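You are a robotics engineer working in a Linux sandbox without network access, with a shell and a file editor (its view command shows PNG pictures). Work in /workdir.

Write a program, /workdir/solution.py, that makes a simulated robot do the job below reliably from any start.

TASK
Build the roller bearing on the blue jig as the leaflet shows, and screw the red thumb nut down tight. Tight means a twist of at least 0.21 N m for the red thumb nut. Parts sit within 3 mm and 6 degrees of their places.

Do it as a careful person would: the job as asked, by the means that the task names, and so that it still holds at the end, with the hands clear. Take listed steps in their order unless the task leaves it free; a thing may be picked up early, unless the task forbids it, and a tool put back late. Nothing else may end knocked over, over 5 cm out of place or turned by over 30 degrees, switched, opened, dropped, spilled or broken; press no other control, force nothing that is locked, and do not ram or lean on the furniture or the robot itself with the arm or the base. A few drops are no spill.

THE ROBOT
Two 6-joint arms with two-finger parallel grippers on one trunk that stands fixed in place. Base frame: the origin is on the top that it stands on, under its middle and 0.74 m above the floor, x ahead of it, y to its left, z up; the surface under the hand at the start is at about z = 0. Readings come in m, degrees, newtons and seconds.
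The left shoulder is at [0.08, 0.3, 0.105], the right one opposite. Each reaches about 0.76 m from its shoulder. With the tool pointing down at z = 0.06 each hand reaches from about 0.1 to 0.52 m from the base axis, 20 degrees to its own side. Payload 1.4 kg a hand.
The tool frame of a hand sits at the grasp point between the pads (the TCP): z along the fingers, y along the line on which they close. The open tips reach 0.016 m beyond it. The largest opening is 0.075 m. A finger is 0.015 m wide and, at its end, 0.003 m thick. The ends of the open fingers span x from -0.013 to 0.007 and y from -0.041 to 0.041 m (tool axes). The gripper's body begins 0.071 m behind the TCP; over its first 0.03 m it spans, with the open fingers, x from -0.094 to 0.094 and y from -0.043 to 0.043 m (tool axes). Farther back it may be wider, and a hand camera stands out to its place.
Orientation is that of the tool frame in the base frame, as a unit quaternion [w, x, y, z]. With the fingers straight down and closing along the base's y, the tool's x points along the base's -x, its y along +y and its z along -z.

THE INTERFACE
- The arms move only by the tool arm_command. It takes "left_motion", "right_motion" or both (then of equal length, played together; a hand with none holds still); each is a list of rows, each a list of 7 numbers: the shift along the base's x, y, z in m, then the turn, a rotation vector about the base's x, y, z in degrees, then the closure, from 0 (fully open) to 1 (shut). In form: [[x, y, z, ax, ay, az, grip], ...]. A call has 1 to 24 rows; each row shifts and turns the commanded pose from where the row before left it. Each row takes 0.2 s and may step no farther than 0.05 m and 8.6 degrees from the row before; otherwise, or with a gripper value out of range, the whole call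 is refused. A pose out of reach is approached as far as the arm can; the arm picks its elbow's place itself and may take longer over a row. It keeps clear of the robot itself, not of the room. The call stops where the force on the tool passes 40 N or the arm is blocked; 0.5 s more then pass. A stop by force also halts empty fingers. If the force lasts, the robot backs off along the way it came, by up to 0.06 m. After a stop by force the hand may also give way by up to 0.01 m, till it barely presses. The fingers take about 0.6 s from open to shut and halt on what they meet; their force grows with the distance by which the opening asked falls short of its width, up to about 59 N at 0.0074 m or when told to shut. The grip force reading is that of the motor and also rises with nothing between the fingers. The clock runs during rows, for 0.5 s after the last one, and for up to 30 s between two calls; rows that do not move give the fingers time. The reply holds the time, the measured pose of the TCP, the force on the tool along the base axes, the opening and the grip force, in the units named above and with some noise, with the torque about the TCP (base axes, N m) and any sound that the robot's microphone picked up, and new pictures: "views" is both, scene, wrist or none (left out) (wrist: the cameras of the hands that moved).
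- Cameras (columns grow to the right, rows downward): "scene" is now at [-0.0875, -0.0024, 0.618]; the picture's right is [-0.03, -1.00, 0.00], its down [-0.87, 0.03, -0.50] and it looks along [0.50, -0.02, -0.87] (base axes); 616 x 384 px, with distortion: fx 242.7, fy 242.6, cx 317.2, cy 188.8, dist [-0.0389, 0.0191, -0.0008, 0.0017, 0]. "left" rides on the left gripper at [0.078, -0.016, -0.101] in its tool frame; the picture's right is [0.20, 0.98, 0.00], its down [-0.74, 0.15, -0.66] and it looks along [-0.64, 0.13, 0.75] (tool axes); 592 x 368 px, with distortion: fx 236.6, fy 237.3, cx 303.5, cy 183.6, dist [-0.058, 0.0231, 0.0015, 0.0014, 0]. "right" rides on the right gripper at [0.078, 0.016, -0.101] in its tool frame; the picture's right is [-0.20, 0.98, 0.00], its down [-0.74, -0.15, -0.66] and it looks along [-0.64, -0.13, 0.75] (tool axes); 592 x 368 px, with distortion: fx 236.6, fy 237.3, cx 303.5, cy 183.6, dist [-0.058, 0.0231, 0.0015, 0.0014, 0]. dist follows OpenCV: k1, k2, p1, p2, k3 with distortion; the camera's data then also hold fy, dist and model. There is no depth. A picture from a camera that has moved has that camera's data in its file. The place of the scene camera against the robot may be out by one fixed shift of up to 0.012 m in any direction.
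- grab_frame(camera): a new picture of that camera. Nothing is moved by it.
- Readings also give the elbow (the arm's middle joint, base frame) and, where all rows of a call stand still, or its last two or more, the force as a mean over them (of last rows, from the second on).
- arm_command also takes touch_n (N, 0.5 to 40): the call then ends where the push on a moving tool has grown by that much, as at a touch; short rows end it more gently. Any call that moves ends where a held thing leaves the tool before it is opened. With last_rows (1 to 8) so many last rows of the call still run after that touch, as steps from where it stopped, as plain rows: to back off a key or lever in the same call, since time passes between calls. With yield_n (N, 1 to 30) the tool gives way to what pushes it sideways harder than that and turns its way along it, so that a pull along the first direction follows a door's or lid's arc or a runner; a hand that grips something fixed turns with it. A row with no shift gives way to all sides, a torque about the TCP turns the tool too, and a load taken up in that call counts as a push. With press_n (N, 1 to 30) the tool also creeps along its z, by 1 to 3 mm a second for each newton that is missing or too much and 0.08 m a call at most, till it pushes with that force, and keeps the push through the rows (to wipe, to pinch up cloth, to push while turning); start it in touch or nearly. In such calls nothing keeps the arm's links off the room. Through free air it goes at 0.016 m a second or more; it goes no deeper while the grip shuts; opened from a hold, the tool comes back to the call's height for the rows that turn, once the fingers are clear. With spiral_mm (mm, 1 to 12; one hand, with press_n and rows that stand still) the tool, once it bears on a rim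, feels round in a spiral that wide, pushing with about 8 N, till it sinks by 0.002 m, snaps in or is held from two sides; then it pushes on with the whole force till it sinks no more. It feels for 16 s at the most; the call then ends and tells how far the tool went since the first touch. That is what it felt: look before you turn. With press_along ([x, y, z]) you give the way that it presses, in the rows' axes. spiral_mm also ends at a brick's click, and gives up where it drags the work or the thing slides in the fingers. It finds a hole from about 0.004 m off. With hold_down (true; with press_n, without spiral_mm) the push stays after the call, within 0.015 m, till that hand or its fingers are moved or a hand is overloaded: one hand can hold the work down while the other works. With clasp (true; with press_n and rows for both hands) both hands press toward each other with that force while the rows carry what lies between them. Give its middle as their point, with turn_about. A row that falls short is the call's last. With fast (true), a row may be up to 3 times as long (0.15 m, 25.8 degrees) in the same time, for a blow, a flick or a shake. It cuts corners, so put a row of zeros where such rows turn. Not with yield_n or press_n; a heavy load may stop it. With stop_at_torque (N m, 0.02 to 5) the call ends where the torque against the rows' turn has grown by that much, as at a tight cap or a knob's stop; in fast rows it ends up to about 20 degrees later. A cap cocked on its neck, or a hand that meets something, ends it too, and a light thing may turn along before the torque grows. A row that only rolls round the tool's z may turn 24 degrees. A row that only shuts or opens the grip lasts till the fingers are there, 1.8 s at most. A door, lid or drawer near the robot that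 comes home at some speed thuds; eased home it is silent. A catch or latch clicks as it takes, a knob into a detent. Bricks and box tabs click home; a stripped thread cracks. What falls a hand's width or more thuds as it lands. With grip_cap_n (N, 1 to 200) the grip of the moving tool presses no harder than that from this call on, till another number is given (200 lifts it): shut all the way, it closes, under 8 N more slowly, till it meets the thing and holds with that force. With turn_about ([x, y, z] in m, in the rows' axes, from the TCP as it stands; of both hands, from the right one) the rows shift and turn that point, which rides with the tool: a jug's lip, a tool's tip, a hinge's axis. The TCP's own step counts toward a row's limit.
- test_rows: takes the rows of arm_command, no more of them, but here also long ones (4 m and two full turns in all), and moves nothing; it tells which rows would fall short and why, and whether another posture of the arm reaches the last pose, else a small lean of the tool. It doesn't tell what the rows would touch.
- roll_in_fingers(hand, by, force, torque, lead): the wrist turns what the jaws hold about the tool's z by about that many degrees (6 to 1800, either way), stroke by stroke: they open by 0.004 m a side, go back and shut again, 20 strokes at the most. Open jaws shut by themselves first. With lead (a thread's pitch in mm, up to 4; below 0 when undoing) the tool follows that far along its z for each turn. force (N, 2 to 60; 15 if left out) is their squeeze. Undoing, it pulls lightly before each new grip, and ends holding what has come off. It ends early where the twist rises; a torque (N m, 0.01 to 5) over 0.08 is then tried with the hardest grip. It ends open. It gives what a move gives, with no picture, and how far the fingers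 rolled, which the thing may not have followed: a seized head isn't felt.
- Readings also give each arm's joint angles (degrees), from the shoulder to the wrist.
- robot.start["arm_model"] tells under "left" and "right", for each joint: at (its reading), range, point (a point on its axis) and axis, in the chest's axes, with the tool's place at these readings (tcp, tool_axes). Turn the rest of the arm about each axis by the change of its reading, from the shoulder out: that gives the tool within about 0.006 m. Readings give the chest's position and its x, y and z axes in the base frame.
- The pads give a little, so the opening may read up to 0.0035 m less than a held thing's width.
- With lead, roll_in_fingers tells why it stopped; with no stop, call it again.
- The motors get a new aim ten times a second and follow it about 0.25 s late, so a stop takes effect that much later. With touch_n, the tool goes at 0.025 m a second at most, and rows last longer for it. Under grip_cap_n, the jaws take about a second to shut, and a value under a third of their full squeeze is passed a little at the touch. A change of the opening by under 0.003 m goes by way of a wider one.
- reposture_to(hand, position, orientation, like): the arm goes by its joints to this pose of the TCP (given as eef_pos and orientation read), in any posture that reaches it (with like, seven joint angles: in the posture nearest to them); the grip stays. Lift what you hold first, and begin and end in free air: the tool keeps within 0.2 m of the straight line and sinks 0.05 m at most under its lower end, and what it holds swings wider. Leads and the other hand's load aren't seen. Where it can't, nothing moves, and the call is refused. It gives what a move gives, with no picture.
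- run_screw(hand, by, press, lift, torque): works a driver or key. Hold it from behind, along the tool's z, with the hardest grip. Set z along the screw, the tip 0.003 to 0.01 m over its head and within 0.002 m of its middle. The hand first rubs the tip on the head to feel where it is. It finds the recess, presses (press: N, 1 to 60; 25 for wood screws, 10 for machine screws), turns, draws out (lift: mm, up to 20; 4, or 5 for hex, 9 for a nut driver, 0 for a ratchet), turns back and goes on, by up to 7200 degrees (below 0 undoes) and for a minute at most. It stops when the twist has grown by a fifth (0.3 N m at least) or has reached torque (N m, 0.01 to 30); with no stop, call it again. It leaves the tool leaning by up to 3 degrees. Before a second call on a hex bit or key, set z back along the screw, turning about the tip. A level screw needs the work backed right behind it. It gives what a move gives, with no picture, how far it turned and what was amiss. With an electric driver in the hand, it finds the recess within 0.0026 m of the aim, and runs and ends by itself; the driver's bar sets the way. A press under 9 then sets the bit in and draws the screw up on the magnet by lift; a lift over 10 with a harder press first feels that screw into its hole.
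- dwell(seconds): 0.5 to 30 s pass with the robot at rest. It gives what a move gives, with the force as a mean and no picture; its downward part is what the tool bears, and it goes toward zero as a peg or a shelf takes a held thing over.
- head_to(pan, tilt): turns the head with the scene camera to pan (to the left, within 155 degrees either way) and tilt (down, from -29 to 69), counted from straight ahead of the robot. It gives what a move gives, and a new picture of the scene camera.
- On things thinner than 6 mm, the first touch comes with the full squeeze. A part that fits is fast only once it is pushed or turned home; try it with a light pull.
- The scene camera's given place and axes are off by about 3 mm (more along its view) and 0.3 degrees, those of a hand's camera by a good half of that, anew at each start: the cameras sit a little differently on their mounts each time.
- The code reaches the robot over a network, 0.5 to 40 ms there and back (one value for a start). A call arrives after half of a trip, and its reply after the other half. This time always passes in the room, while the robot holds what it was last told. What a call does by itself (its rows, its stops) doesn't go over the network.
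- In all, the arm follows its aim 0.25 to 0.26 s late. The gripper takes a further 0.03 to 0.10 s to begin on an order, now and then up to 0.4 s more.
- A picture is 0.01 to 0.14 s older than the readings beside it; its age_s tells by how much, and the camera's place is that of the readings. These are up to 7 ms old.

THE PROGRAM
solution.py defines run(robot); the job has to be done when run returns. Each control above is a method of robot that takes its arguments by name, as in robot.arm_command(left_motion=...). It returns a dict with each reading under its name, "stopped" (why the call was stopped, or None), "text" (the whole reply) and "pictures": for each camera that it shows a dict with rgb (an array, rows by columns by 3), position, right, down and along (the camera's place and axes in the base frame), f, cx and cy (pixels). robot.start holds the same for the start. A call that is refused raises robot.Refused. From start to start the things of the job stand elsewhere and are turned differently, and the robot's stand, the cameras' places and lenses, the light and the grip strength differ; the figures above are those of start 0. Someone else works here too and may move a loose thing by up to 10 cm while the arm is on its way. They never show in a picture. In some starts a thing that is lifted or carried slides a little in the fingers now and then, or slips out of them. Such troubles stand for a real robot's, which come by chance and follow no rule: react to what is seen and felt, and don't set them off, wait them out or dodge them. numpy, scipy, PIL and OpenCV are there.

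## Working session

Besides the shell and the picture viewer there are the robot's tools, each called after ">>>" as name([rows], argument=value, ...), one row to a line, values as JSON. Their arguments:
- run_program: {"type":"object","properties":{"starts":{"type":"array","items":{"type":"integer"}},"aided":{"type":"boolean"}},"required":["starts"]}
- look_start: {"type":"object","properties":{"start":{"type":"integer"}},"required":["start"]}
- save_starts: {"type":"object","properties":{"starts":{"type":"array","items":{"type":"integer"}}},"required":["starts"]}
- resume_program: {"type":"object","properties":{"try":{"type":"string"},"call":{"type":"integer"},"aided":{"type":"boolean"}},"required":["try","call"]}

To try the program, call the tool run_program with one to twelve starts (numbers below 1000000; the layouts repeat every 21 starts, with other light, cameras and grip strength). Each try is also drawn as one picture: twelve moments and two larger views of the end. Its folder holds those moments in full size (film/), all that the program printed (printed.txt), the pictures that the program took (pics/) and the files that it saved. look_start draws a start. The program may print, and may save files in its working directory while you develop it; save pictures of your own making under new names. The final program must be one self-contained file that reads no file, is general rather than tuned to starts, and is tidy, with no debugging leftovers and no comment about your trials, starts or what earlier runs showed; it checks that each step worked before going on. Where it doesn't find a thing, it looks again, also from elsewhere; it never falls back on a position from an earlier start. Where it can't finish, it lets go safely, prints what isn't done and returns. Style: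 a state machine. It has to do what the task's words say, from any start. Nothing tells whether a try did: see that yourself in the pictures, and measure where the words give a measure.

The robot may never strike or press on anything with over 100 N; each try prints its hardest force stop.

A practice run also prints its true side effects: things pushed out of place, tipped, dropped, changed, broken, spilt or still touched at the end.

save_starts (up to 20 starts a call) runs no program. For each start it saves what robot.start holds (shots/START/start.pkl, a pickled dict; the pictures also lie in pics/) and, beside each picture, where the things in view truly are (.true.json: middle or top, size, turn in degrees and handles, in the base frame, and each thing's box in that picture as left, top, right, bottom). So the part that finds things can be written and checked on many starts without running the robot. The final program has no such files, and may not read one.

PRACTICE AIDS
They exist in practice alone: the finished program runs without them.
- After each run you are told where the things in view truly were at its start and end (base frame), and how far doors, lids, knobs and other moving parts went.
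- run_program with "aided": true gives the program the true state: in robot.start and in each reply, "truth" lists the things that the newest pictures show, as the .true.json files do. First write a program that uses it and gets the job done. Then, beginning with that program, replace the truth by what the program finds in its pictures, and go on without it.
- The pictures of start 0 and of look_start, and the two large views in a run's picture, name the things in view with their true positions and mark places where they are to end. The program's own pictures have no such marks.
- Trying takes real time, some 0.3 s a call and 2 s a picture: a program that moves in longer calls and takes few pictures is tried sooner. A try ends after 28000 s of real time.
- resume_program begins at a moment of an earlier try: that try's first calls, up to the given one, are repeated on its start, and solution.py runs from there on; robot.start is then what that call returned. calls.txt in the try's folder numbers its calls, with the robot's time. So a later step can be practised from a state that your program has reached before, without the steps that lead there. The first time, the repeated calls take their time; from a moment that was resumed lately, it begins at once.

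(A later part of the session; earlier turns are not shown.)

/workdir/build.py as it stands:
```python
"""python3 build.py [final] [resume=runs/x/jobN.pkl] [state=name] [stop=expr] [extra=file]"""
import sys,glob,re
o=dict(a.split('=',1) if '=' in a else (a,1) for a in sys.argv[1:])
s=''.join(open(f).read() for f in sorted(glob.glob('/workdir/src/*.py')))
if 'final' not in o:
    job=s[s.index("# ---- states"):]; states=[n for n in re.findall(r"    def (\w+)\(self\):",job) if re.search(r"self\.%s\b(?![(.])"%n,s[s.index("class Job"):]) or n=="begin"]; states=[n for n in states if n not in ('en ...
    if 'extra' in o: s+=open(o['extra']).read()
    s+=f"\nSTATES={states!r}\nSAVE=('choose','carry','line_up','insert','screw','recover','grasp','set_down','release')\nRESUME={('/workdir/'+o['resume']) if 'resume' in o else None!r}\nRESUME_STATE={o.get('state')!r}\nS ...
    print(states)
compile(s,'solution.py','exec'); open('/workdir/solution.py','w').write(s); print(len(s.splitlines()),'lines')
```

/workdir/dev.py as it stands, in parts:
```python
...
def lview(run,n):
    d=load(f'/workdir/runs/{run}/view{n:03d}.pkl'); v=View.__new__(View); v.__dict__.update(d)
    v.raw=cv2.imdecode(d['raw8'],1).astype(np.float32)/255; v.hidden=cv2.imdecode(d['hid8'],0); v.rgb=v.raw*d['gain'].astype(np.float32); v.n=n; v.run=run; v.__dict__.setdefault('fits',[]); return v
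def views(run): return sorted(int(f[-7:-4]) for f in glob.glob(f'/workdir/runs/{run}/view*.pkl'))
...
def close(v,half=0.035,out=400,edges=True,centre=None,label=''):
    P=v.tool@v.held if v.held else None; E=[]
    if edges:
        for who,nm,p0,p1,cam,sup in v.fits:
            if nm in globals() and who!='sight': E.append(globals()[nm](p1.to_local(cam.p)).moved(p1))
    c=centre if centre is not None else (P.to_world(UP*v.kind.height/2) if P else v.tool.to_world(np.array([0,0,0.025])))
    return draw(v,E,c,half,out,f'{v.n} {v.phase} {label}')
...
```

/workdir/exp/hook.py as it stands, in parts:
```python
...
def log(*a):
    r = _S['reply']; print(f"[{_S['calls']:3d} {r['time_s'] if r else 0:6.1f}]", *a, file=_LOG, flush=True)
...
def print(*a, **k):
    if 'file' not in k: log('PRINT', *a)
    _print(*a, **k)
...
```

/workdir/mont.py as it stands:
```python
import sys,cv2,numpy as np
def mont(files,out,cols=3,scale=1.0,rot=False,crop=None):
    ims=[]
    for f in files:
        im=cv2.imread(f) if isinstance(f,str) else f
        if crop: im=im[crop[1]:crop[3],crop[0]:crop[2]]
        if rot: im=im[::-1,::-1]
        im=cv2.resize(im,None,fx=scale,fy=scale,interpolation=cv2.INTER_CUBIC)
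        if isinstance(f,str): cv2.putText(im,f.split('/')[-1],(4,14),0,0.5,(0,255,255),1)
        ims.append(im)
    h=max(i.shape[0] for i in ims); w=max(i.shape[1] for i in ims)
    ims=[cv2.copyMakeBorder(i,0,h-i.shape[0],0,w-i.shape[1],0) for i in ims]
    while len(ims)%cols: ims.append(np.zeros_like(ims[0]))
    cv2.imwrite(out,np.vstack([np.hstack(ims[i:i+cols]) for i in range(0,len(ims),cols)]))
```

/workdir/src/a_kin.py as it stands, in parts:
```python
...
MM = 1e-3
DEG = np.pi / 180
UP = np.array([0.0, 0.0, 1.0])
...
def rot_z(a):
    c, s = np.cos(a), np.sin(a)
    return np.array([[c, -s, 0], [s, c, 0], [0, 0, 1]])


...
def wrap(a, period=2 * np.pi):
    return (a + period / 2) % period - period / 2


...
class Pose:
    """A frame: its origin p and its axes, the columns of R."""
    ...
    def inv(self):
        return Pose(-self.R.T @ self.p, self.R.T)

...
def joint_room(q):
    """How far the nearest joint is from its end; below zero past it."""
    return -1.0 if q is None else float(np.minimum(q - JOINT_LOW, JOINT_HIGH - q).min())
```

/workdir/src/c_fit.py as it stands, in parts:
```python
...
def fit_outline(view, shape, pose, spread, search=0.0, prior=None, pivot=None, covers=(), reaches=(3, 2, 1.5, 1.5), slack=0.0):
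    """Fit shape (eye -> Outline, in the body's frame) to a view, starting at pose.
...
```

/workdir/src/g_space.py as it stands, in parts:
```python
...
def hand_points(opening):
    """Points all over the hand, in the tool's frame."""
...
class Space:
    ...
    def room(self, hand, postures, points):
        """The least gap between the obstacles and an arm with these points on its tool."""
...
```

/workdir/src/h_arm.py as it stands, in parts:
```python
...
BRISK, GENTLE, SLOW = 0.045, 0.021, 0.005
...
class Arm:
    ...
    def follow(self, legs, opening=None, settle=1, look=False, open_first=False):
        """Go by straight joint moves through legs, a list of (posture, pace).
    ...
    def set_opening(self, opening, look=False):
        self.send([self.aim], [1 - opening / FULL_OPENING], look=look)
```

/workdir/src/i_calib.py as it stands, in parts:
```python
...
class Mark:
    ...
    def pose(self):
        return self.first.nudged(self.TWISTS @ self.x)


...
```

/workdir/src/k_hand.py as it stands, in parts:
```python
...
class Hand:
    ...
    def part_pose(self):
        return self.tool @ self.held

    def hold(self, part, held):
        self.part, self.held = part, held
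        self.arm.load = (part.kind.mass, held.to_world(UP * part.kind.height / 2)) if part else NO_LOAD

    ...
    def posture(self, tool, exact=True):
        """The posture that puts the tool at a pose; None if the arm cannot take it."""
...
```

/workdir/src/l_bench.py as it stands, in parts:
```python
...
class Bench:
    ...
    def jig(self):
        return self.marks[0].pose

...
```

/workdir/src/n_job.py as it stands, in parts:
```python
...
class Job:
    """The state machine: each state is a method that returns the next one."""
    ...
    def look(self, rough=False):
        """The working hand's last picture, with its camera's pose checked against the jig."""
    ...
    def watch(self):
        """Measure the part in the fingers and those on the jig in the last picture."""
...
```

View /workdir/v/a.png

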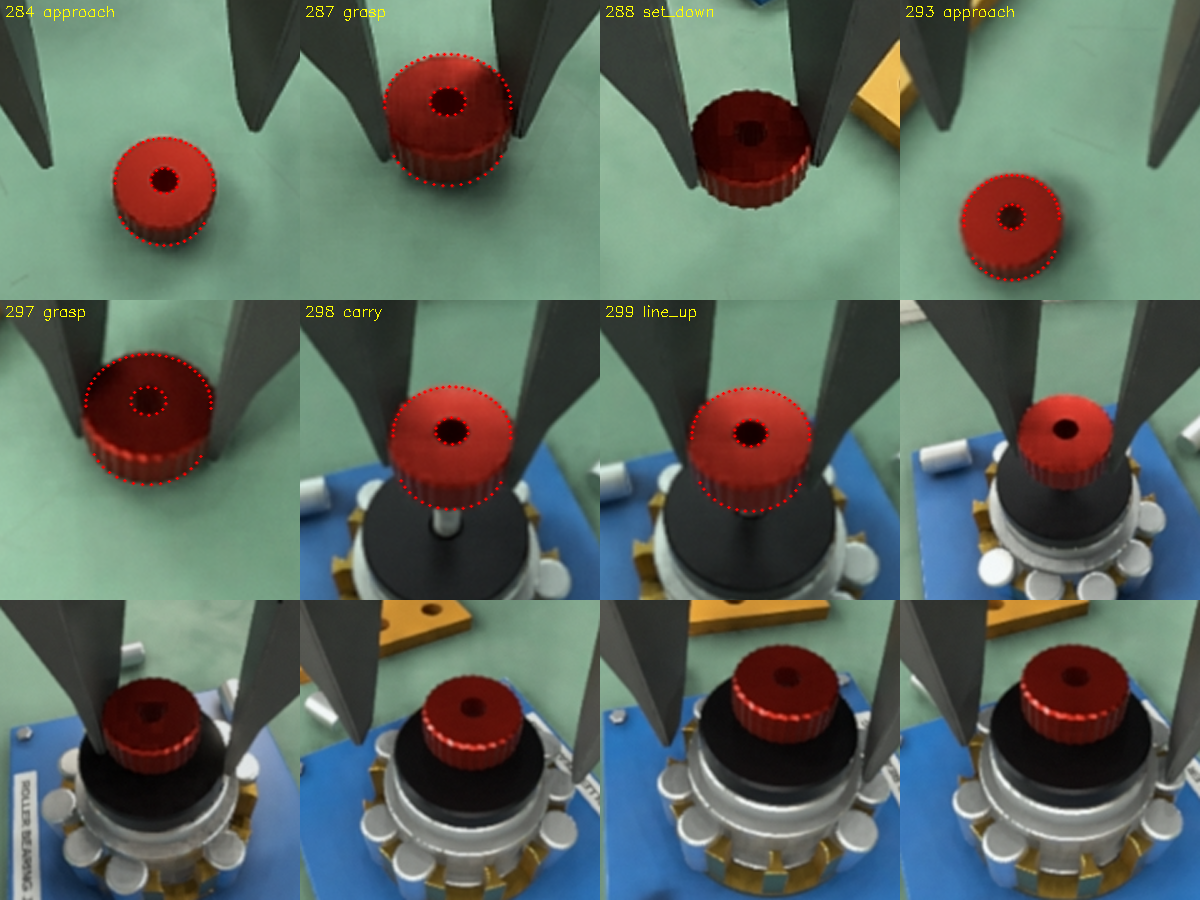

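```bash
cd /workdir; ls -la --time-style=full-iso runs/01[678]_start1/{solution.py,job25[34].pkl,job28[24].pkl,calls.txt} 2>/dev/null | cut -c30-; ls runs/018_start1/job* | tail -3; cat runs/018_start1/printed.txt | head -30; cat > /tmp/a.py <<'E'
from dev import *
run='018_start1'
ims=[]
for f in sorted(glob.glob(f'runs/{run}/pics/*left.png'))[-5:-2]:
    im=cv2.imread(f)[::-1,::-1]; ims.append(cv2.resize(im[135:255,220:340],(480,480),interpolation=cv2.INTER_CUBIC))
cv2.imwrite('v/a.png',np.hstack(ims))
E
python3 /tmp/a.py
```

```text
716 1970-01-01 00:00:00.000000000 +0000 runs/016_start1/calls.txt
688 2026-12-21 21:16:36.017933381 +0000 runs/016_start1/job253.pkl
760 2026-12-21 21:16:46.885933836 +0000 runs/016_start1/job254.pkl
016 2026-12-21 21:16:07.104488564 +0000 runs/016_start1/solution.py
836 1970-01-01 00:00:00.000000000 +0000 runs/017_start1/calls.txt
688 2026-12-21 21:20:38.193943531 +0000 runs/017_start1/job253.pkl
762 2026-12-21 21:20:47.349943914 +0000 runs/017_start1/job254.pkl
299 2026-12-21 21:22:04.893947164 +0000 runs/017_start1/job282.pkl
542 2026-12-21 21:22:17.869947708 +0000 runs/017_start1/job284.pkl
065 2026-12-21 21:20:10.172223388 +0000 runs/017_start1/solution.py
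255 1970-01-01 00:00:00.000000000 +0000 runs/018_start1/calls.txt
100 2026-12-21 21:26:35.101958489 +0000 runs/018_start1/job282.pkl
613 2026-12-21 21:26:48.553959053 +0000 runs/018_start1/job284.pkl
949 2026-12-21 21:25:01.369360966 +0000 runs/018_start1/solution.py
runs/018_start1/job299.pkl
runs/018_start1/job300.pkl
runs/018_start1/job301.pkl
, 1.6]
left_ft_torque: [0.0, -0.02, 0.03]
left_gripper_width: 0.0417
left_finger_force: 1.0
left_joint angles: [25.9, 11.4, 0.0, 101.8, 67.6, 87.8, 88.5]
left_elbow: [0.1216, 0.2658, 0.3645]
right_eef_pos: [0.0074, -0.5776, 0.1568]
right_orientation: [0.056, 0.763, 0.639, -0.078]
right_ft_force: [0.0, -0.3, 0.5]
right_ft_torque: [0.01, 0.0, -0.02]
right_gripper_width: 0.0748
right_finger_force: 0.0
right_joint angles: [-100.3, 2.1, 0.0, 94.3, 72.6, 90.7, -0.2]
right_elbow: [0.0547, -0.3297, 0.3667]
chest position: [-0.0, -0.0, 0.105]
chest axes: [[1.0, 0.0, 0.0], [0.0, 1.0, 0.0], [0.0, 0.0, 1.0]]
head pan, tilt: [-45.1, 62.0]
fingers rolled: 640.0
strokes: 5
stopped: the grip shut on nothing

left_ft_torque: [-0.02, 0.01, 0.0]
left_gripper_width: 0.0742
left_finger_force: 0.1
left_joint angles: [41.2, 11.5, 0.0, 101.4, 68.2, 87.1, -93.1]
left_elbow: [0.1151, 0.2512, 0.3641]
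right_eef_pos: [0.0074, -0.5775, 0.1568]
right_orientation: [0.056, 0.763, 0.639, -0.078]
right_ft_force: [-0.4, -0.8, 0.5]
right_mean force: [-0.1, -0.02, -0.36]
```

View /workdir/v/a.png

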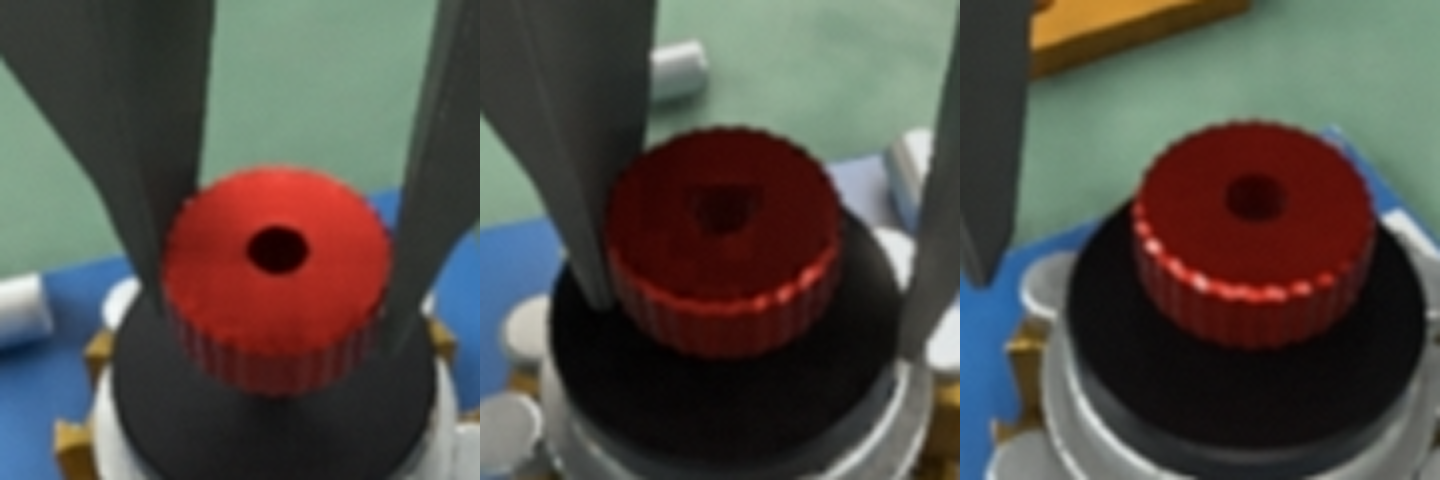

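```bash
cd /workdir && cat > exp/x_s.py <<'E'
def PATCH(job):
    job.surveys=1
def _screw(self):
    hand, bench = self.hand, self.bench
    arm = hand.arm
    held = hand.held; z = hand.part_pose.p[2]; yaw = hand.part_pose.yaw
    grip = self.move.grip
    space = self.planner.space(hand, True)
    def tool(yaw, z, g=grip): return Pose(bench.jig.p + UP * z, rot_z(yaw)) @ g
    def ok(y):
        q = hand.posture(tool(y, 0.081)); 
        return joint_room(q) > 2 * DEG and space.room(hand.name, [q], hand_points(0.05)[hand_points(0.05)[:, 2] < -0.05]) > 0.01
    lo = hi = yaw
    while ok(lo - 8 * DEG): lo -= 8 * DEG
    while ok(hi + 8 * DEG): hi += 8 * DEG
    log('range', (lo - yaw) / DEG, (hi - yaw) / DEG, z)
    def arc(a, b, z, g=grip): return [(hand.posture(tool(y, z, g)), BRISK) for y in np.linspace(a, b, 1 + int(np.ceil(abs(b - a) / (7.9 * DEG))))[1:]]
    total = 0
    for k in range(9):
        g = held.inv() if k == 0 else grip
        ys = np.linspace(yaw, lo, 2)
        for a, b in zip(ys, ys[1:]):
            arm.follow(arc(a, b, z - 2 * MM, g), settle=2)
            log('   T', arm.reply[hand.name + '_ft_torque'], 'z', hand.part_pose.p[2] * 1e3 if hand.part else (hand.tool @ grip.inv()).p[2] * 1e3)
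        total += yaw - lo
        hand.hold(None, None)
        arm.follow(arc(lo, hi, z), 0.05, 2, True, open_first=True)
        view = self.look()
        fit = fit_outline(view, nut_shape, Pose(bench.jig.p + UP * z), np.array([0.3 * MM, 0.3 * MM, 4 * MM, 0.01, 0.01, 1e-4]), reaches=(8, 5, 3, 2, 1.5))
        z = fit.pose.p[2]; yaw = hi
        log('NUT total %.0f z %.2f' % (total / DEG, z * 1e3), 'sup', fit.support, 'off', (hand.tool.p - tool(hi, z).p) * 1e3)
        arm.set_opening(0.0)
    return None
_screw.__name__='screw'; Job.screw=_screw
E
python3 build.py resume=runs/018_start1/job301.pkl extra=exp/x_s.py
```

```text
['begin', 'survey', 'choose', 'approach', 'grasp', 'set_down', 'carry', 'line_up', 'insert', 'release', 'screw', 'recover', 'give_up']
2120 lines
```

>>> resume_program(try="018_start1", call=301, aided=true)

```text
start 1: the program ran to its end; ended at 860 s after 44 calls; force stops 0; side effects: none; picture: runs/019_start1/film.png
truly, at the start (base frame, m): bearing roller middle [0.2, -0.022, 0.013], turned 37.0 degrees; bearing roller middle [0.229, 0.047, 0.013], turned 94.0 degrees; bearing roller middle [0.439, -0.025, 0.013], turned 6.0 degrees; bearing roller middle [0.551, -0.164, 0.013], turned 70.0 degrees; bearing roller middle [0.398, -0.084, 0.013], turned 27.0 degrees; bearing roller middle [0.108, 0.003, 0.013], turned 28.0 degrees; bearing roller middle [0.115, 0.147, 0.013], turned -97.0 degrees; bearing roller middle [0.411, -0.265, 0.013], turned -48.0 degrees; bearing roller middle [0.24, -0.23, 0.013], turned 154.0 degrees; bearing roller middle [0.297, 0.017, 0.013], turned -137.0 degrees; bearing roller middle [0.158, -0.03, 0.013], turned 67.0 degrees; bearing roller middle [0.402, -0.215,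 0.013], turned -143.0 degrees; ribbed inner ring middle [0.194, 0.2, 0.016], turned -9.0 degrees; brass cage middle [0.35, 0.315, 0.013], turned -83.0 degrees; wide outer ring middle [0.374, 0.475, 0.018], turned 77.0 degrees; thin angle ring middle [0.221, 0.383, 0.007], turned 82.0 degrees
truly, at the end (base frame, m): bearing roller middle [0.355, 0.023, 0.007], turned 25.0 degrees; bearing roller middle [0.288, 0.101, 0.03], turned 1.0 degrees; bearing roller middle [0.339, 0.087, 0.03], turned -97.0 degrees; bearing roller middle [0.288, 0.138, 0.03], turned -175.0 degrees; bearing roller middle [0.301, 0.153, 0.031], turned 12.0 degrees; bearing roller middle [0.352, 0.138, 0.03], turned 119.0 degrees; bearing roller middle [0.357, 0.119, 0.03], turned -56.0 degrees; bearing roller middle [0.411, -0.265, 0.013], turned -48.0 degrees; bearing roller middle [0.375, 0.17, 0.019], turned -2.0 degrees; bearing roller middle [0.281, 0.119, 0.03], turned 138.0 degrees; bearing roller middle [0.323, 0.236, 0.007], turned 95.0 degrees; bearing roller middle [0.302, 0.088, 0.03], turned -115.0 degrees; ribbed inner ring middle [0.32, 0.12, 0.028], turned 35.0 degrees; brass cage middle [0.32, 0.119, 0.025], turned -120.0 degrees; wide outer ring middle [0.374, 0.475, 0.018], turned 77.0 degrees; thin angle ring middle [0.32, 0.12, 0.05], turned 22.0 degrees
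calls 345 built 17
```

```bash
cd /workdir && grep -v "fit \|look bias" runs/019_start1/trace.txt | grep "^\[" | cut -c1-200 | sed -n 1,130p; cat > /tmp/a.py <<'E'
from dev import *
run='019_start1'; N=views(run); print(N)
ims=[close(v,0.04,300,centre=v.jig.p+UP*0.075) for v in (lview(run,n) for n in N[:16])]
ims+=[ims[0]*0]*(-len(ims)%5)
cv2.imwrite('v/a.png',np.vstack([np.hstack(ims[k:k+5]) for k in range(0,len(ims),5)]))
E
python3 /tmp/a.py
```

```text
[301  702.4] == screw 17
[301  702.4] range -120.00000000000004 111.99999999999997 0.08049151658106067
[302  707.2]     arm_command left 20 p [321.2 114.7  98.5] w 30.4 F [0.5, -1.1, 0.9] T -0.01 6.8s
[302  707.2]       miss [-0.23 -0.35  0.1  -0.26  0.45 -0.4 ] mm [ 0.52 -0.28  1.78]
[302  707.2]    T [0.0, 0.01, -0.01] z 80.61960096684832
[303  712.9]     arm_command left 24 p [319.4 118.4 101.2] w 50.6 F [2.6, -1.6, 1.0] T -0.01 5.6s
[304  715.6]     arm_command left 11 p [318.  114.5 101.3] w 50.6 F [0.2, 0.9, 0.3] T 0.01 4.1s
[304  715.6]       miss [-0.   -0.07  0.17 -0.53 -0.19  0.73] mm [ 0.43 -1.06 -0.14]
[304  715.6] NUT total 120 z 82.36 sup 0.25 off [ 0.12 -1.65 -1.74]
[305  717.0]     arm_command left 1 p [325.7 110.8 105. ] w 15.8 F [2.6, -0.2, -0.3] T -0.03 2.1s
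[306  722.4]     arm_command left 24 p [316.  108.8 104. ] w 15.8 F [-1.3, -3.2, 3.9] T 0.03 14.4s
[307  725.0]     arm_command left 10 p [311.  116.2 104.1] w 15.7 F [-1.8, 0.4, 3.6] T 0.05 7.3s
[307  725.0]       miss [-0.27 -0.96 -0.01  1.81 -0.79 -0.89] mm [-8.26  2.8   3.99]
[307  725.0]    T [-0.07, 0.08, 0.05] z 84.43888912066578
[308  730.7]     arm_command left 24 p [319.6 118.7 103.2] w 50.4 F [2.9, -2.4, 0.2] T -0.01 8.8s
[309  733.6]     arm_command left 12 p [317.7 114.3 103.5] w 50.4 F [0.6, 0.7, 0.5] T -0.02 3.7s
[309  733.6]       miss [ 0.02 -0.11  0.13 -0.45 -0.13  0.6 ] mm [ 0.58 -0.76  0.16]
[309  733.6] NUT total 352 z 80.10 sup 0.11666666666666667 off [-0.21 -1.94  2.51]
[310  734.8]     arm_command left 1 p [317.7 114.3 103.4] w 0.0 F [-0.1, -0.3, 0.4] T -0.02 1.2s
[311  740.2]     arm_command left 24 p [323.6 115.7 100.6] w 0.0 F [1.4, -0.9, 1.7] T 0.01 10.2s
[312  742.8]     arm_command left 10 p [323.3 115.9 100.5] w 0.0 F [0.5, 0.2, -0.2] T 0.04 4.5s
[312  742.8]       miss [-0.01 -0.18 -0.16 -0.06  0.72 -0.01] mm [2.14 0.79 2.23]
[312  742.8]    T [-0.01, -0.01, 0.04] z 80.68941948235695
[313  748.7]     arm_command left 24 p [319.8 117.5 101.6] w 50.4 F [1.0, -1.4, 0.4] T -0.06 6.3s
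[314  751.4]     arm_command left 11 p [318.5 114.1 101.1] w 50.4 F [1.3, -0.2, -0.2] T -0.02 3.8s
[314  751.4]       miss [ 0.08  0.03  0.06 -0.49 -0.19  0.35] mm [ 1.3  -0.89 -0.14]
[314  751.4] NUT total 584 z 79.71 sup 0.13333333333333333 off [ 0.42 -1.9   0.64]
[315  752.8]     arm_command left 1 p [318.4 114.1 101.1] w 0.0 F [0.4, 0.1, -0.5] T -0.01 1.3s
[316  758.2]     arm_command left 24 p [323.2 115.4 100.7] w 0.0 F [1.9, -1.4, 2.1] T -0.01 10.1s
[317  760.7]     arm_command left 10 p [324.5 113.7 100.4] w 0.0 F [0.3, 0.6, 0.6] T 0.03 5.2s
[317  760.7]       miss [-0.08 -0.17 -0.28 -0.47  0.53 -0.16] mm [ 3.14 -1.36  2.71]
[317  760.7]    T [-0.01, -0.02, 0.03] z 80.76651246096858
[318  766.6]     arm_command left 24 p [320.7 116.4 101.1] w 49.8 F [1.9, -1.8, 1.3] T -0.02 8.6s
[319  769.3]     arm_command left 11 p [317.9 113.4 101.2] w 49.8 F [-0.7, 1.3, -0.4] T -0.02 3.8s
[319  769.3]       miss [-0.01 -0.05  0.07 -0.45 -0.37  0.38] mm [ 0.56 -1.65  0.35]
[319  769.3] NUT total 816 z 79.44 sup 0.06666666666666667 off [-0.36 -3.17  0.85]
[320  770.7]     arm_command left 1 p [318.1 113.7 101.1] w 0.0 F [0.4, 0.0, -0.4] T 0.02 1.3s
[321  776.2]     arm_command left 24 p [322.6 115.9  98.9] w 0.0 F [2.2, -1.4, 1.3] T -0.02 9.3s
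[322  778.7]     arm_command left 10 p [322.6 115.3  99. ] w 0.0 F [0.5, -0.2, -0.2] T 0.02 2.5s
[322  778.7]       miss [-0.09 -0.26  0.05 -0.29  0.37 -0.24] mm [ 1.11 -0.17  1.46]
[322  778.7]    T [-0.01, 0.0, 0.02] z 79.2485418904175
[323  784.4]     arm_command left 24 p [320.1 118.  101.3] w 50.6 F [3.2, -1.3, 0.7] T 0.01 5.7s
[324  787.1]     arm_command left 11 p [319.2 114.8 101.5] w 50.6 F [1.1, -0.3, 0.4] T -0.01 3.8s
[324  787.1]       miss [ 0.13  0.18 -0.37 -0.1  -0.13  0.51] mm [ 1.74 -0.62  0.89]
[324  787.1] NUT total 1048 z 79.84 sup 0.11666666666666667 off [ 1.14 -1.63  0.83]
[325  788.2]     arm_command left 1 p [319.  114.7 101.4] w 0.0 F [1.0, -0.3, 0.4] T -0.02 1.2s
[326  793.6]     arm_command left 24 p [321.7 115.1  99.3] w 0.0 F [2.3, -1.3, 0.7] T 0.03 5.3s
[327  796.2]     arm_command left 10 p [322.5 113.8  99.5] w 0.0 F [0.7, -0.9, 0.8] T -0.02 2.3s
[327  796.2]       miss [-0.12  0.2  -0.56  0.16  0.06 -0.27] mm [ 1.06 -1.56  1.55]
[327  796.2]    T [0.0, 0.02, -0.02] z 79.73777301121488
[328  802.0]     arm_command left 24 p [321.4 116.9 102.1] w 49.3 F [1.7, -0.9, 0.5] T -0.01 5.7s
[329  804.8]     arm_command left 11 p [319.8 114.4 102.5] w 49.3 F [0.5, -1.0, -0.1] T -0.03 4.4s
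[329  804.8]       miss [ 0.17  0.26 -0.57 -0.05 -0.19  0.32] mm [ 2.55 -0.99  1.48]
[329  804.8] NUT total 1280 z 79.76 sup 0.1 off [ 1.99 -1.71  2.04]
[330  806.1]     arm_command left 1 p [319.7 114.3 102.5] w 0.0 F [0.6, 0.7, -0.5] T 0.01 1.4s
[331  811.6]     arm_command left 24 p [321.7 115.4  99.3] w 0.0 F [2.3, -1.4, 0.5] T -0.01 5.4s
[332  814.1]     arm_command left 10 p [322.  113.8  99.4] w 0.0 F [1.3, 0.4, 0.7] T 0.03 2.7s
[332  814.1]       miss [-0.09  0.1  -0.49  0.14  0.02 -0.44] mm [ 0.81 -1.2   1.73]
[332  814.1]    T [0.01, 0.0, 0.03] z 79.83563674382721
[333  819.7]     arm_command left 24 p [320.9 116.6 102.6] w 50.1 F [2.5, -2.1, 0.7] T -0.02 5.9s
[334  822.4]     arm_command left 11 p [320.4 114.6 102. ] w 50.1 F [1.0, 0.5, -1.1] T -0.02 4.1s
[334  822.4]       miss [ 0.3   0.26 -0.54 -0.17 -0.09  0.55] mm [ 3.23 -0.28  1.25]
[334  822.4] NUT total 1512 z 80.09 sup 0.1 off [ 2.35 -1.39  1.35]
[335  823.7]     arm_command left 1 p [320.4 114.6 102. ] w 0.1 F [-0.2, -0.3, -1.1] T -0.01 1.3s
[336  829.2]     arm_command left 24 p [322.2 114.7  98.7] w 0.1 F [2.7, -2.0, 0.7] T 0.0 5.6s
[337  832.0]     arm_command left 11 p [323.7 112.5  99.7] w 0.1 F [1.2, -1.2, -0.2] T 0.03 3.0s
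[337  832.0]       miss [-0.15  0.48 -0.92  0.17  0.16 -0.33] mm [ 2.3  -2.51  1.82]
[337  832.0]    T [0.01, 0.02, 0.03] z 80.26636159013157
[338  837.9]     arm_command left 24 p [321.7 117.1 101.9] w 50.5 F [1.6, -1.8, 1.4] T -0.04 5.4s
[339  840.8]     arm_command left 12 p [320.6 113.7 103.4] w 50.5 F [0.6, -0.9, 0.8] T 0.01 3.8s
[339  840.8]       miss [ 0.18  0.39 -0.93  0.12 -0.12  0.47] mm [ 3.41 -1.18  2.35]
[339  840.8] NUT total 1744 z 80.03 sup 0.1 off [ 2.73 -2.44  2.44]
[340  842.0]     arm_command left 1 p [320.7 113.8 103.4] w 0.2 F [0.7, 0.1, 0.0] T -0.02 1.4s
[341  847.5]     arm_command left 24 p [322.5 114.2  99.4] w 0.2 F [2.1, -2.1, -0.4] T -0.03 5.3s
[342  850.0]     arm_command left 10 p [323.9 112.4 100.7] w 0.2 F [-0.5, -1.1, -0.9] T 0.04 3.1s
[342  850.0]       miss [-0.11  0.29 -0.83 -0.01  0.11 -0.28] mm [ 2.6  -2.75  2.45]
[342  850.0]    T [0.0, 0.01, 0.04] z 80.82964243299777
[343  855.7]     arm_command left 24 p [321.8 117.5 102.8] w 49.6 F [1.7, -0.9, 0.6] T 0.0 5.6s
[344  858.4]     arm_command left 11 p [321.8 114.  103.2] w 49.6 F [0.6, -0.8, 0.8] T 0.01 3.9s
[344  858.4]       miss [ 0.28  0.59 -1.06  0.06 -0.08  0.47] mm [ 4.55 -0.99  1.94]
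[344  858.4] NUT total 1976 z 79.78 sup 0.11666666666666667 off [ 3.78 -2.26  2.48]
[345  859.7]     arm_command left 1 p [321.8 114.1 103.1] w 0.0 F [1.0, -0.5, 0.7] T -0.01 1.4s
[345  859.7] end
[304, 309, 314, 319, 324, 329, 334, 339, 344]
```

View /workdir/v/a.png

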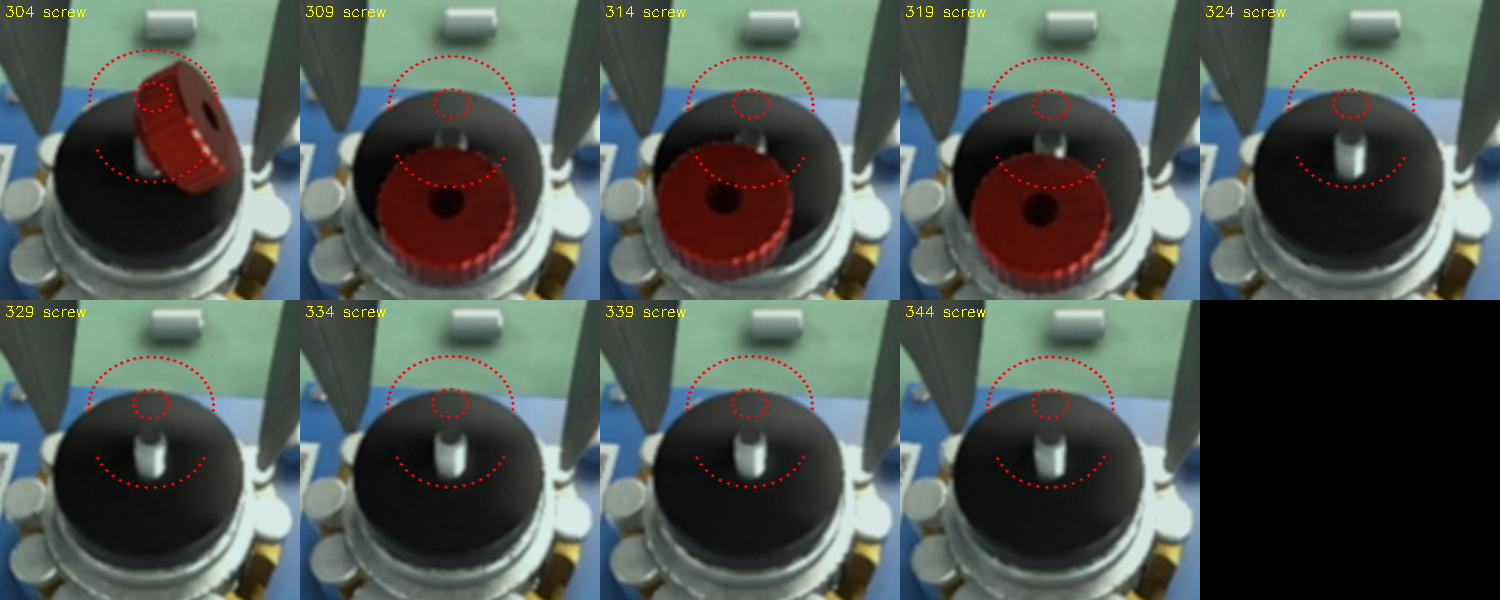

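```bash
cd /workdir && cat > exp/x_s.py <<'E'
def PATCH(job):
    job.surveys=1
def _screw(self):
    hand, bench = self.hand, self.bench
    arm = hand.arm
    g = hand.held.inv(); z = hand.part_pose.p[2]; yaw = hand.part_pose.yaw
    def tool(y, z, d=(0, 0)): return Pose(bench.jig.p + np.array([d[0], d[1], z]), rot_z(yaw + y * DEG)) @ g
    def go(legs, label, look=False):
        arm.follow([(hand.posture(t), GENTLE) for t in legs], settle=3, look=look)
        if look: self.watch()
        log('NUT', label, 'at', (hand.part_pose.p - bench.jig.p) * 1e3, 'yaw %.1f' % ((hand.part_pose.yaw - yaw) / DEG), 'tilt', hand.part_pose.R[:2, 2] / DEG, 'F', arm.reply[hand.name + '_ft_force'], 'T', arm.reply[hand.name + '_ft_torque'])
    go([tool(0, z - 8 * MM)], 'press', True)
    for d in ((6, 0), (-6, 0), (0, 0), (0, 6), (0, -6), (0, 0)):
        go([tool(0, z - 8 * MM, np.array(d) * MM)], f'probe {d}')
    for y in range(-15, -120, -15):
        go([tool(y + 7.5, z - 8 * MM), tool(y, z - 8 * MM)], f'turn {y}', y == -105)
    go([tool(y, z + 10 * MM)], 'pull', True)
    return None
_screw.__name__='screw'; Job.screw=_screw
E
python3 build.py resume=runs/018_start1/job301.pkl extra=exp/x_s.py >/dev/null
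```

```text
(no output)
```

>>> resume_program(try="018_start1", call=301)

```text
start 1: the program ran to its end; ended at 731 s after 15 calls; force stops 0; side effects: rb nut is still touched; picture: runs/020_start1/film.png
truly, at the start (base frame, m): bearing roller middle [0.2, -0.022, 0.013], turned 37.0 degrees; bearing roller middle [0.229, 0.047, 0.013], turned 94.0 degrees; bearing roller middle [0.439, -0.025, 0.013], turned 6.0 degrees; bearing roller middle [0.551, -0.164, 0.013], turned 70.0 degrees; bearing roller middle [0.398, -0.084, 0.013], turned 27.0 degrees; bearing roller middle [0.108, 0.003, 0.013], turned 28.0 degrees; bearing roller middle [0.115, 0.147, 0.013], turned -97.0 degrees; bearing roller middle [0.411, -0.265, 0.013], turned -48.0 degrees; bearing roller middle [0.24, -0.23, 0.013], turned 154.0 degrees; bearing roller middle [0.297, 0.017, 0.013], turned -137.0 degrees; bearing roller middle [0.158, -0.03, 0.013], turned 67.0 degrees; bearing roller middle [0.402, -0.215, 0.013], turned -143.0 degrees; ribbed inner ring middle [0.194, 0.2, 0.016], turned -9.0 degrees; brass cage middle [0.35, 0.315, 0.013], turned -83.0 degrees; wide outer ring middle [0.374, 0.475, 0.018], turned 77.0 degrees; thin angle ring middle [0.221, 0.383, 0.007], turned 82.0 degrees
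truly, at the end (base frame, m): bearing roller middle [0.355, 0.023, 0.007], turned 25.0 degrees; bearing roller middle [0.288, 0.101, 0.03], turned 1.0 degrees; bearing roller middle [0.339, 0.087, 0.03], turned -97.0 degrees; bearing roller middle [0.288, 0.138, 0.03], turned -175.0 degrees; bearing roller middle [0.301, 0.153, 0.031], turned 12.0 degrees; bearing roller middle [0.352, 0.138, 0.03], turned 119.0 degrees; bearing roller middle [0.357, 0.119, 0.03], turned -56.0 degrees; bearing roller middle [0.411, -0.265, 0.013], turned -48.0 degrees; bearing roller middle [0.375, 0.17, 0.019], turned -2.0 degrees; bearing roller middle [0.281, 0.119, 0.03], turned 138.0 degrees; bearing roller middle [0.323, 0.236, 0.007], turned 95.0 degrees; bearing roller middle [0.302, 0.088, 0.03], turned -115.0 degrees; ribbed inner ring middle [0.32, 0.12, 0.028], turned 35.0 degrees; brass cage middle [0.32, 0.119, 0.025], turned -120.0 degrees; thin angle ring middle [0.32, 0.12, 0.05], turned 22.0 degrees; clamp disc middle [0.32, 0.12, 0.062], turned -150.0 degrees
calls 316 built 17
```

```bash
cd /workdir && grep  "NUT\|measure_held\|PRINT\|Error" runs/020_start1/trace.txt | cut -c1-200
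```

```text
[302  704.0]       fit measure_held nut_shape sup 0.64 n 29 d [-0.13  0.08  0.42] [-0.25 -0.35  0.  ]
[302  704.0] NUT press at [ 2.29 -0.96 73.  ] yaw 0.2 tilt [-0.36  0.14] F [1.6, -1.1, 2.3] T [0.02, 0.0, -0.04]
[303  705.9] NUT probe (6, 0) at [ 3.3   0.21 73.  ] yaw -0.1 tilt [ 0.43 -0.06] F [-1.5, 0.0, -2.5] T [0.04, -0.09, 0.01]
[304  707.6] NUT probe (-6, 0) at [ 1.38 -1.41 73.72] yaw -0.5 tilt [-1.71  0.52] F [1.8, 1.3, 0.6] T [0.0, 0.08, -0.05]
[305  709.4] NUT probe (0, 0) at [ 2.46 -0.67 73.03] yaw -0.2 tilt [-0.52  0.02] F [0.4, 1.4, -0.9] T [-0.07, -0.03, 0.0]
[306  711.1] NUT probe (0, 6) at [ 2.95  0.49 73.75] yaw -0.4 tilt [-1.08  0.63] F [2.2, -3.0, 1.0] T [0.2, -0.07, -0.02]
[307  712.9] NUT probe (0, -6) at [ 1.75 -2.11 73.03] yaw -0.6 tilt [ 0.17 -0.25] F [-0.1, 3.4, -3.0] T [-0.26, 0.05, -0.1]
[308  714.6] NUT probe (0, 0) at [ 2.1  -1.29 73.65] yaw -0.5 tilt [-0.57  0.22] F [1.0, -0.1, 0.8] T [0.21, 0.0, -0.04]
[309  716.8] NUT turn -15 at [ 2.09 -1.28 73.76] yaw -15.2 tilt [-0.6   0.15] F [2.0, -0.9, 1.6] T [0.05, -0.1, 0.03]
[310  718.9] NUT turn -30 at [ 2.04 -1.81 73.69] yaw -30.3 tilt [-0.74  0.33] F [1.6, -0.6, 0.7] T [-0.1, 0.05, 0.01]
[311  721.1] NUT turn -45 at [ 1.46 -2.18 73.98] yaw -45.1 tilt [-0.63  0.41] F [1.2, -0.6, 0.8] T [-0.07, 0.0, 0.04]
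[312  723.0] NUT turn -60 at [ 0.97 -2.23 74.03] yaw -60.2 tilt [-0.47  0.51] F [0.4, -0.4, 0.8] T [-0.08, 0.06, 0.03]
[313  725.0] NUT turn -75 at [ 0.38 -2.28 74.09] yaw -75.3 tilt [-0.63  0.47] F [0.8, 1.1, -0.4] T [-0.11, 0.03, 0.05]
[314  726.9] NUT turn -90 at [-0.08 -2.6  74.11] yaw -89.9 tilt [-0.4   0.62] F [1.3, -0.3, -0.5] T [-0.07, -0.09, 0.03]
[315  728.8]       fit measure_held nut_shape sup 0.57 n 26 d [ 0.57  0.66 -0.28] [ 0.06 -0.04  0.  ]
[315  728.8] NUT turn -105 at [-1.32 -1.55 72.52] yaw -104.8 tilt [-0.03  0.29] F [-0.3, 1.0, 0.6] T [-0.2, -0.13, 0.04]
[316  730.9]       fit measure_held nut_shape sup 0.54 n 25 d [ 0.74  0.65 -0.31] [ 0.06 -0.04  0.  ]
[316  730.9] NUT pull at [-1.23 -1.58 72.7 ] yaw -105.4 tilt [ 0.37 -0.04] F [-0.9, 2.5, -14.6] T [-0.28, -0.33, -0.01]
```

```bash
cd /workdir && cat > exp/x_s.py <<'E'
def PATCH(job):
    job.surveys=1
def _screw(self):
    hand, bench = self.hand, self.bench
    arm = hand.arm
    g = hand.held.inv(); z = hand.part_pose.p[2]; yaw = hand.part_pose.yaw
    def tool(y, z, d=(0, 0)): return Pose(bench.jig.p + np.array([d[0], d[1], z]), rot_z(yaw + y * DEG)) @ g
    def go(legs, label, look=False, **k):
        arm.follow([(hand.posture(t), BRISK) for t in legs], settle=3, look=look, **k)
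        if look: self.look()
        P = hand.tool @ g.inv()
        log('NUT', label, 'at', (P.p - bench.jig.p) * 1e3, 'yaw %.1f' % (wrap(P.yaw - yaw) / DEG), 'tilt', P.R[:2, 2] / DEG, 'F', arm.reply[hand.name + '_ft_force'], 'T', arm.reply[hand.name + '_ft_torque'], 'w', arm.opening, arm.reply[hand.name + '_finger_force'], [l for l in arm.reply['text'].splitlines() if 'sound' in l or 'hear' in l])
        return P.p[2]
    go([tool(0, z - 8 * MM)], 'press')
    z = go([tool(0, z - 16 * MM)], 'press', True)
    g = self.move.grip
    y = 0
    for k in range(5):
        while y > -112:
            ys = np.arange(y - 7, y - 29, -7); y = ys[-1]
            go([tool(u, z - 1 * MM) for u in ys], f'turn {y}')
            if abs(arm.reply[hand.name + '_ft_torque'][2]) > 1.2: return None
        hand.hold(None, None)
        go([tool(u, z) for u in np.arange(y + 7, 113, 7)], 'back', False, opening=0.05, open_first=True); y = 112
        go([tool(y, z)], 'there', True)
        view = self.look()
        fit = fit_outline(view, nut_shape, Pose(bench.jig.p + UP * z), np.array([0.3 * MM, 0.3 * MM, 4 * MM, 0.01, 0.01, 1e-4]), reaches=(8, 5, 3, 2, 1.5))
        z = fit.pose.p[2]
        log('NUT seen z %.2f' % (z * 1e3), 'sup', fit.support, (fit.pose.p - bench.jig.p) * 1e3)
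        arm.set_opening(0.0)
    return None
_screw.__name__='screw'; Job.screw=_screw
E
python3 build.py resume=runs/018_start1/job301.pkl extra=exp/x_s.py >/dev/null
```

```text
(no output)
```

>>> resume_program(try="018_start1", call=301)

```text
start 1: the program ran to its end; ended at 843 s after 58 calls; force stops 0; side effects: rb nut is still touched; picture: runs/021_start1/film.png
truly, at the start (base frame, m): bearing roller middle [0.2, -0.022, 0.013], turned 37.0 degrees; bearing roller middle [0.229, 0.047, 0.013], turned 94.0 degrees; bearing roller middle [0.439, -0.025, 0.013], turned 6.0 degrees; bearing roller middle [0.551, -0.164, 0.013], turned 70.0 degrees; bearing roller middle [0.398, -0.084, 0.013], turned 27.0 degrees; bearing roller middle [0.108, 0.003, 0.013], turned 28.0 degrees; bearing roller middle [0.115, 0.147, 0.013], turned -97.0 degrees; bearing roller middle [0.411, -0.265, 0.013], turned -48.0 degrees; bearing roller middle [0.24, -0.23, 0.013], turned 154.0 degrees; bearing roller middle [0.297, 0.017, 0.013], turned -137.0 degrees; bearing roller middle [0.158, -0.03, 0.013], turned 67.0 degrees; bearing roller middle [0.402, -0.215, 0.013], turned -143.0 degrees; ribbed inner ring middle [0.194, 0.2, 0.016], turned -9.0 degrees; brass cage middle [0.35, 0.315, 0.013], turned -83.0 degrees; wide outer ring middle [0.374, 0.475, 0.018], turned 77.0 degrees; thin angle ring middle [0.221, 0.383, 0.007], turned 82.0 degrees
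truly, at the end (base frame, m): bearing roller middle [0.355, 0.023, 0.007], turned 25.0 degrees; bearing roller middle [0.288, 0.101, 0.03], turned 1.0 degrees; bearing roller middle [0.339, 0.087, 0.03], turned -97.0 degrees; bearing roller middle [0.288, 0.138, 0.03], turned -175.0 degrees; bearing roller middle [0.301, 0.153, 0.031], turned 12.0 degrees; bearing roller middle [0.352, 0.138, 0.03], turned 119.0 degrees; bearing roller middle [0.357, 0.119, 0.03], turned -56.0 degrees; bearing roller middle [0.411, -0.265, 0.013], turned -48.0 degrees; bearing roller middle [0.375, 0.17, 0.019], turned -2.0 degrees; bearing roller middle [0.281, 0.119, 0.03], turned 138.0 degrees; bearing roller middle [0.323, 0.236, 0.007], turned 95.0 degrees; bearing roller middle [0.302, 0.088, 0.03], turned -115.0 degrees; ribbed inner ring middle [0.32, 0.12, 0.028], turned 35.0 degrees; brass cage middle [0.32, 0.119, 0.025], turned -120.0 degrees; wide outer ring middle [0.374, 0.475, 0.018], turned 77.0 degrees; thin angle ring middle [0.32, 0.12, 0.05], turned 22.0 degrees
calls 359 built 17
```

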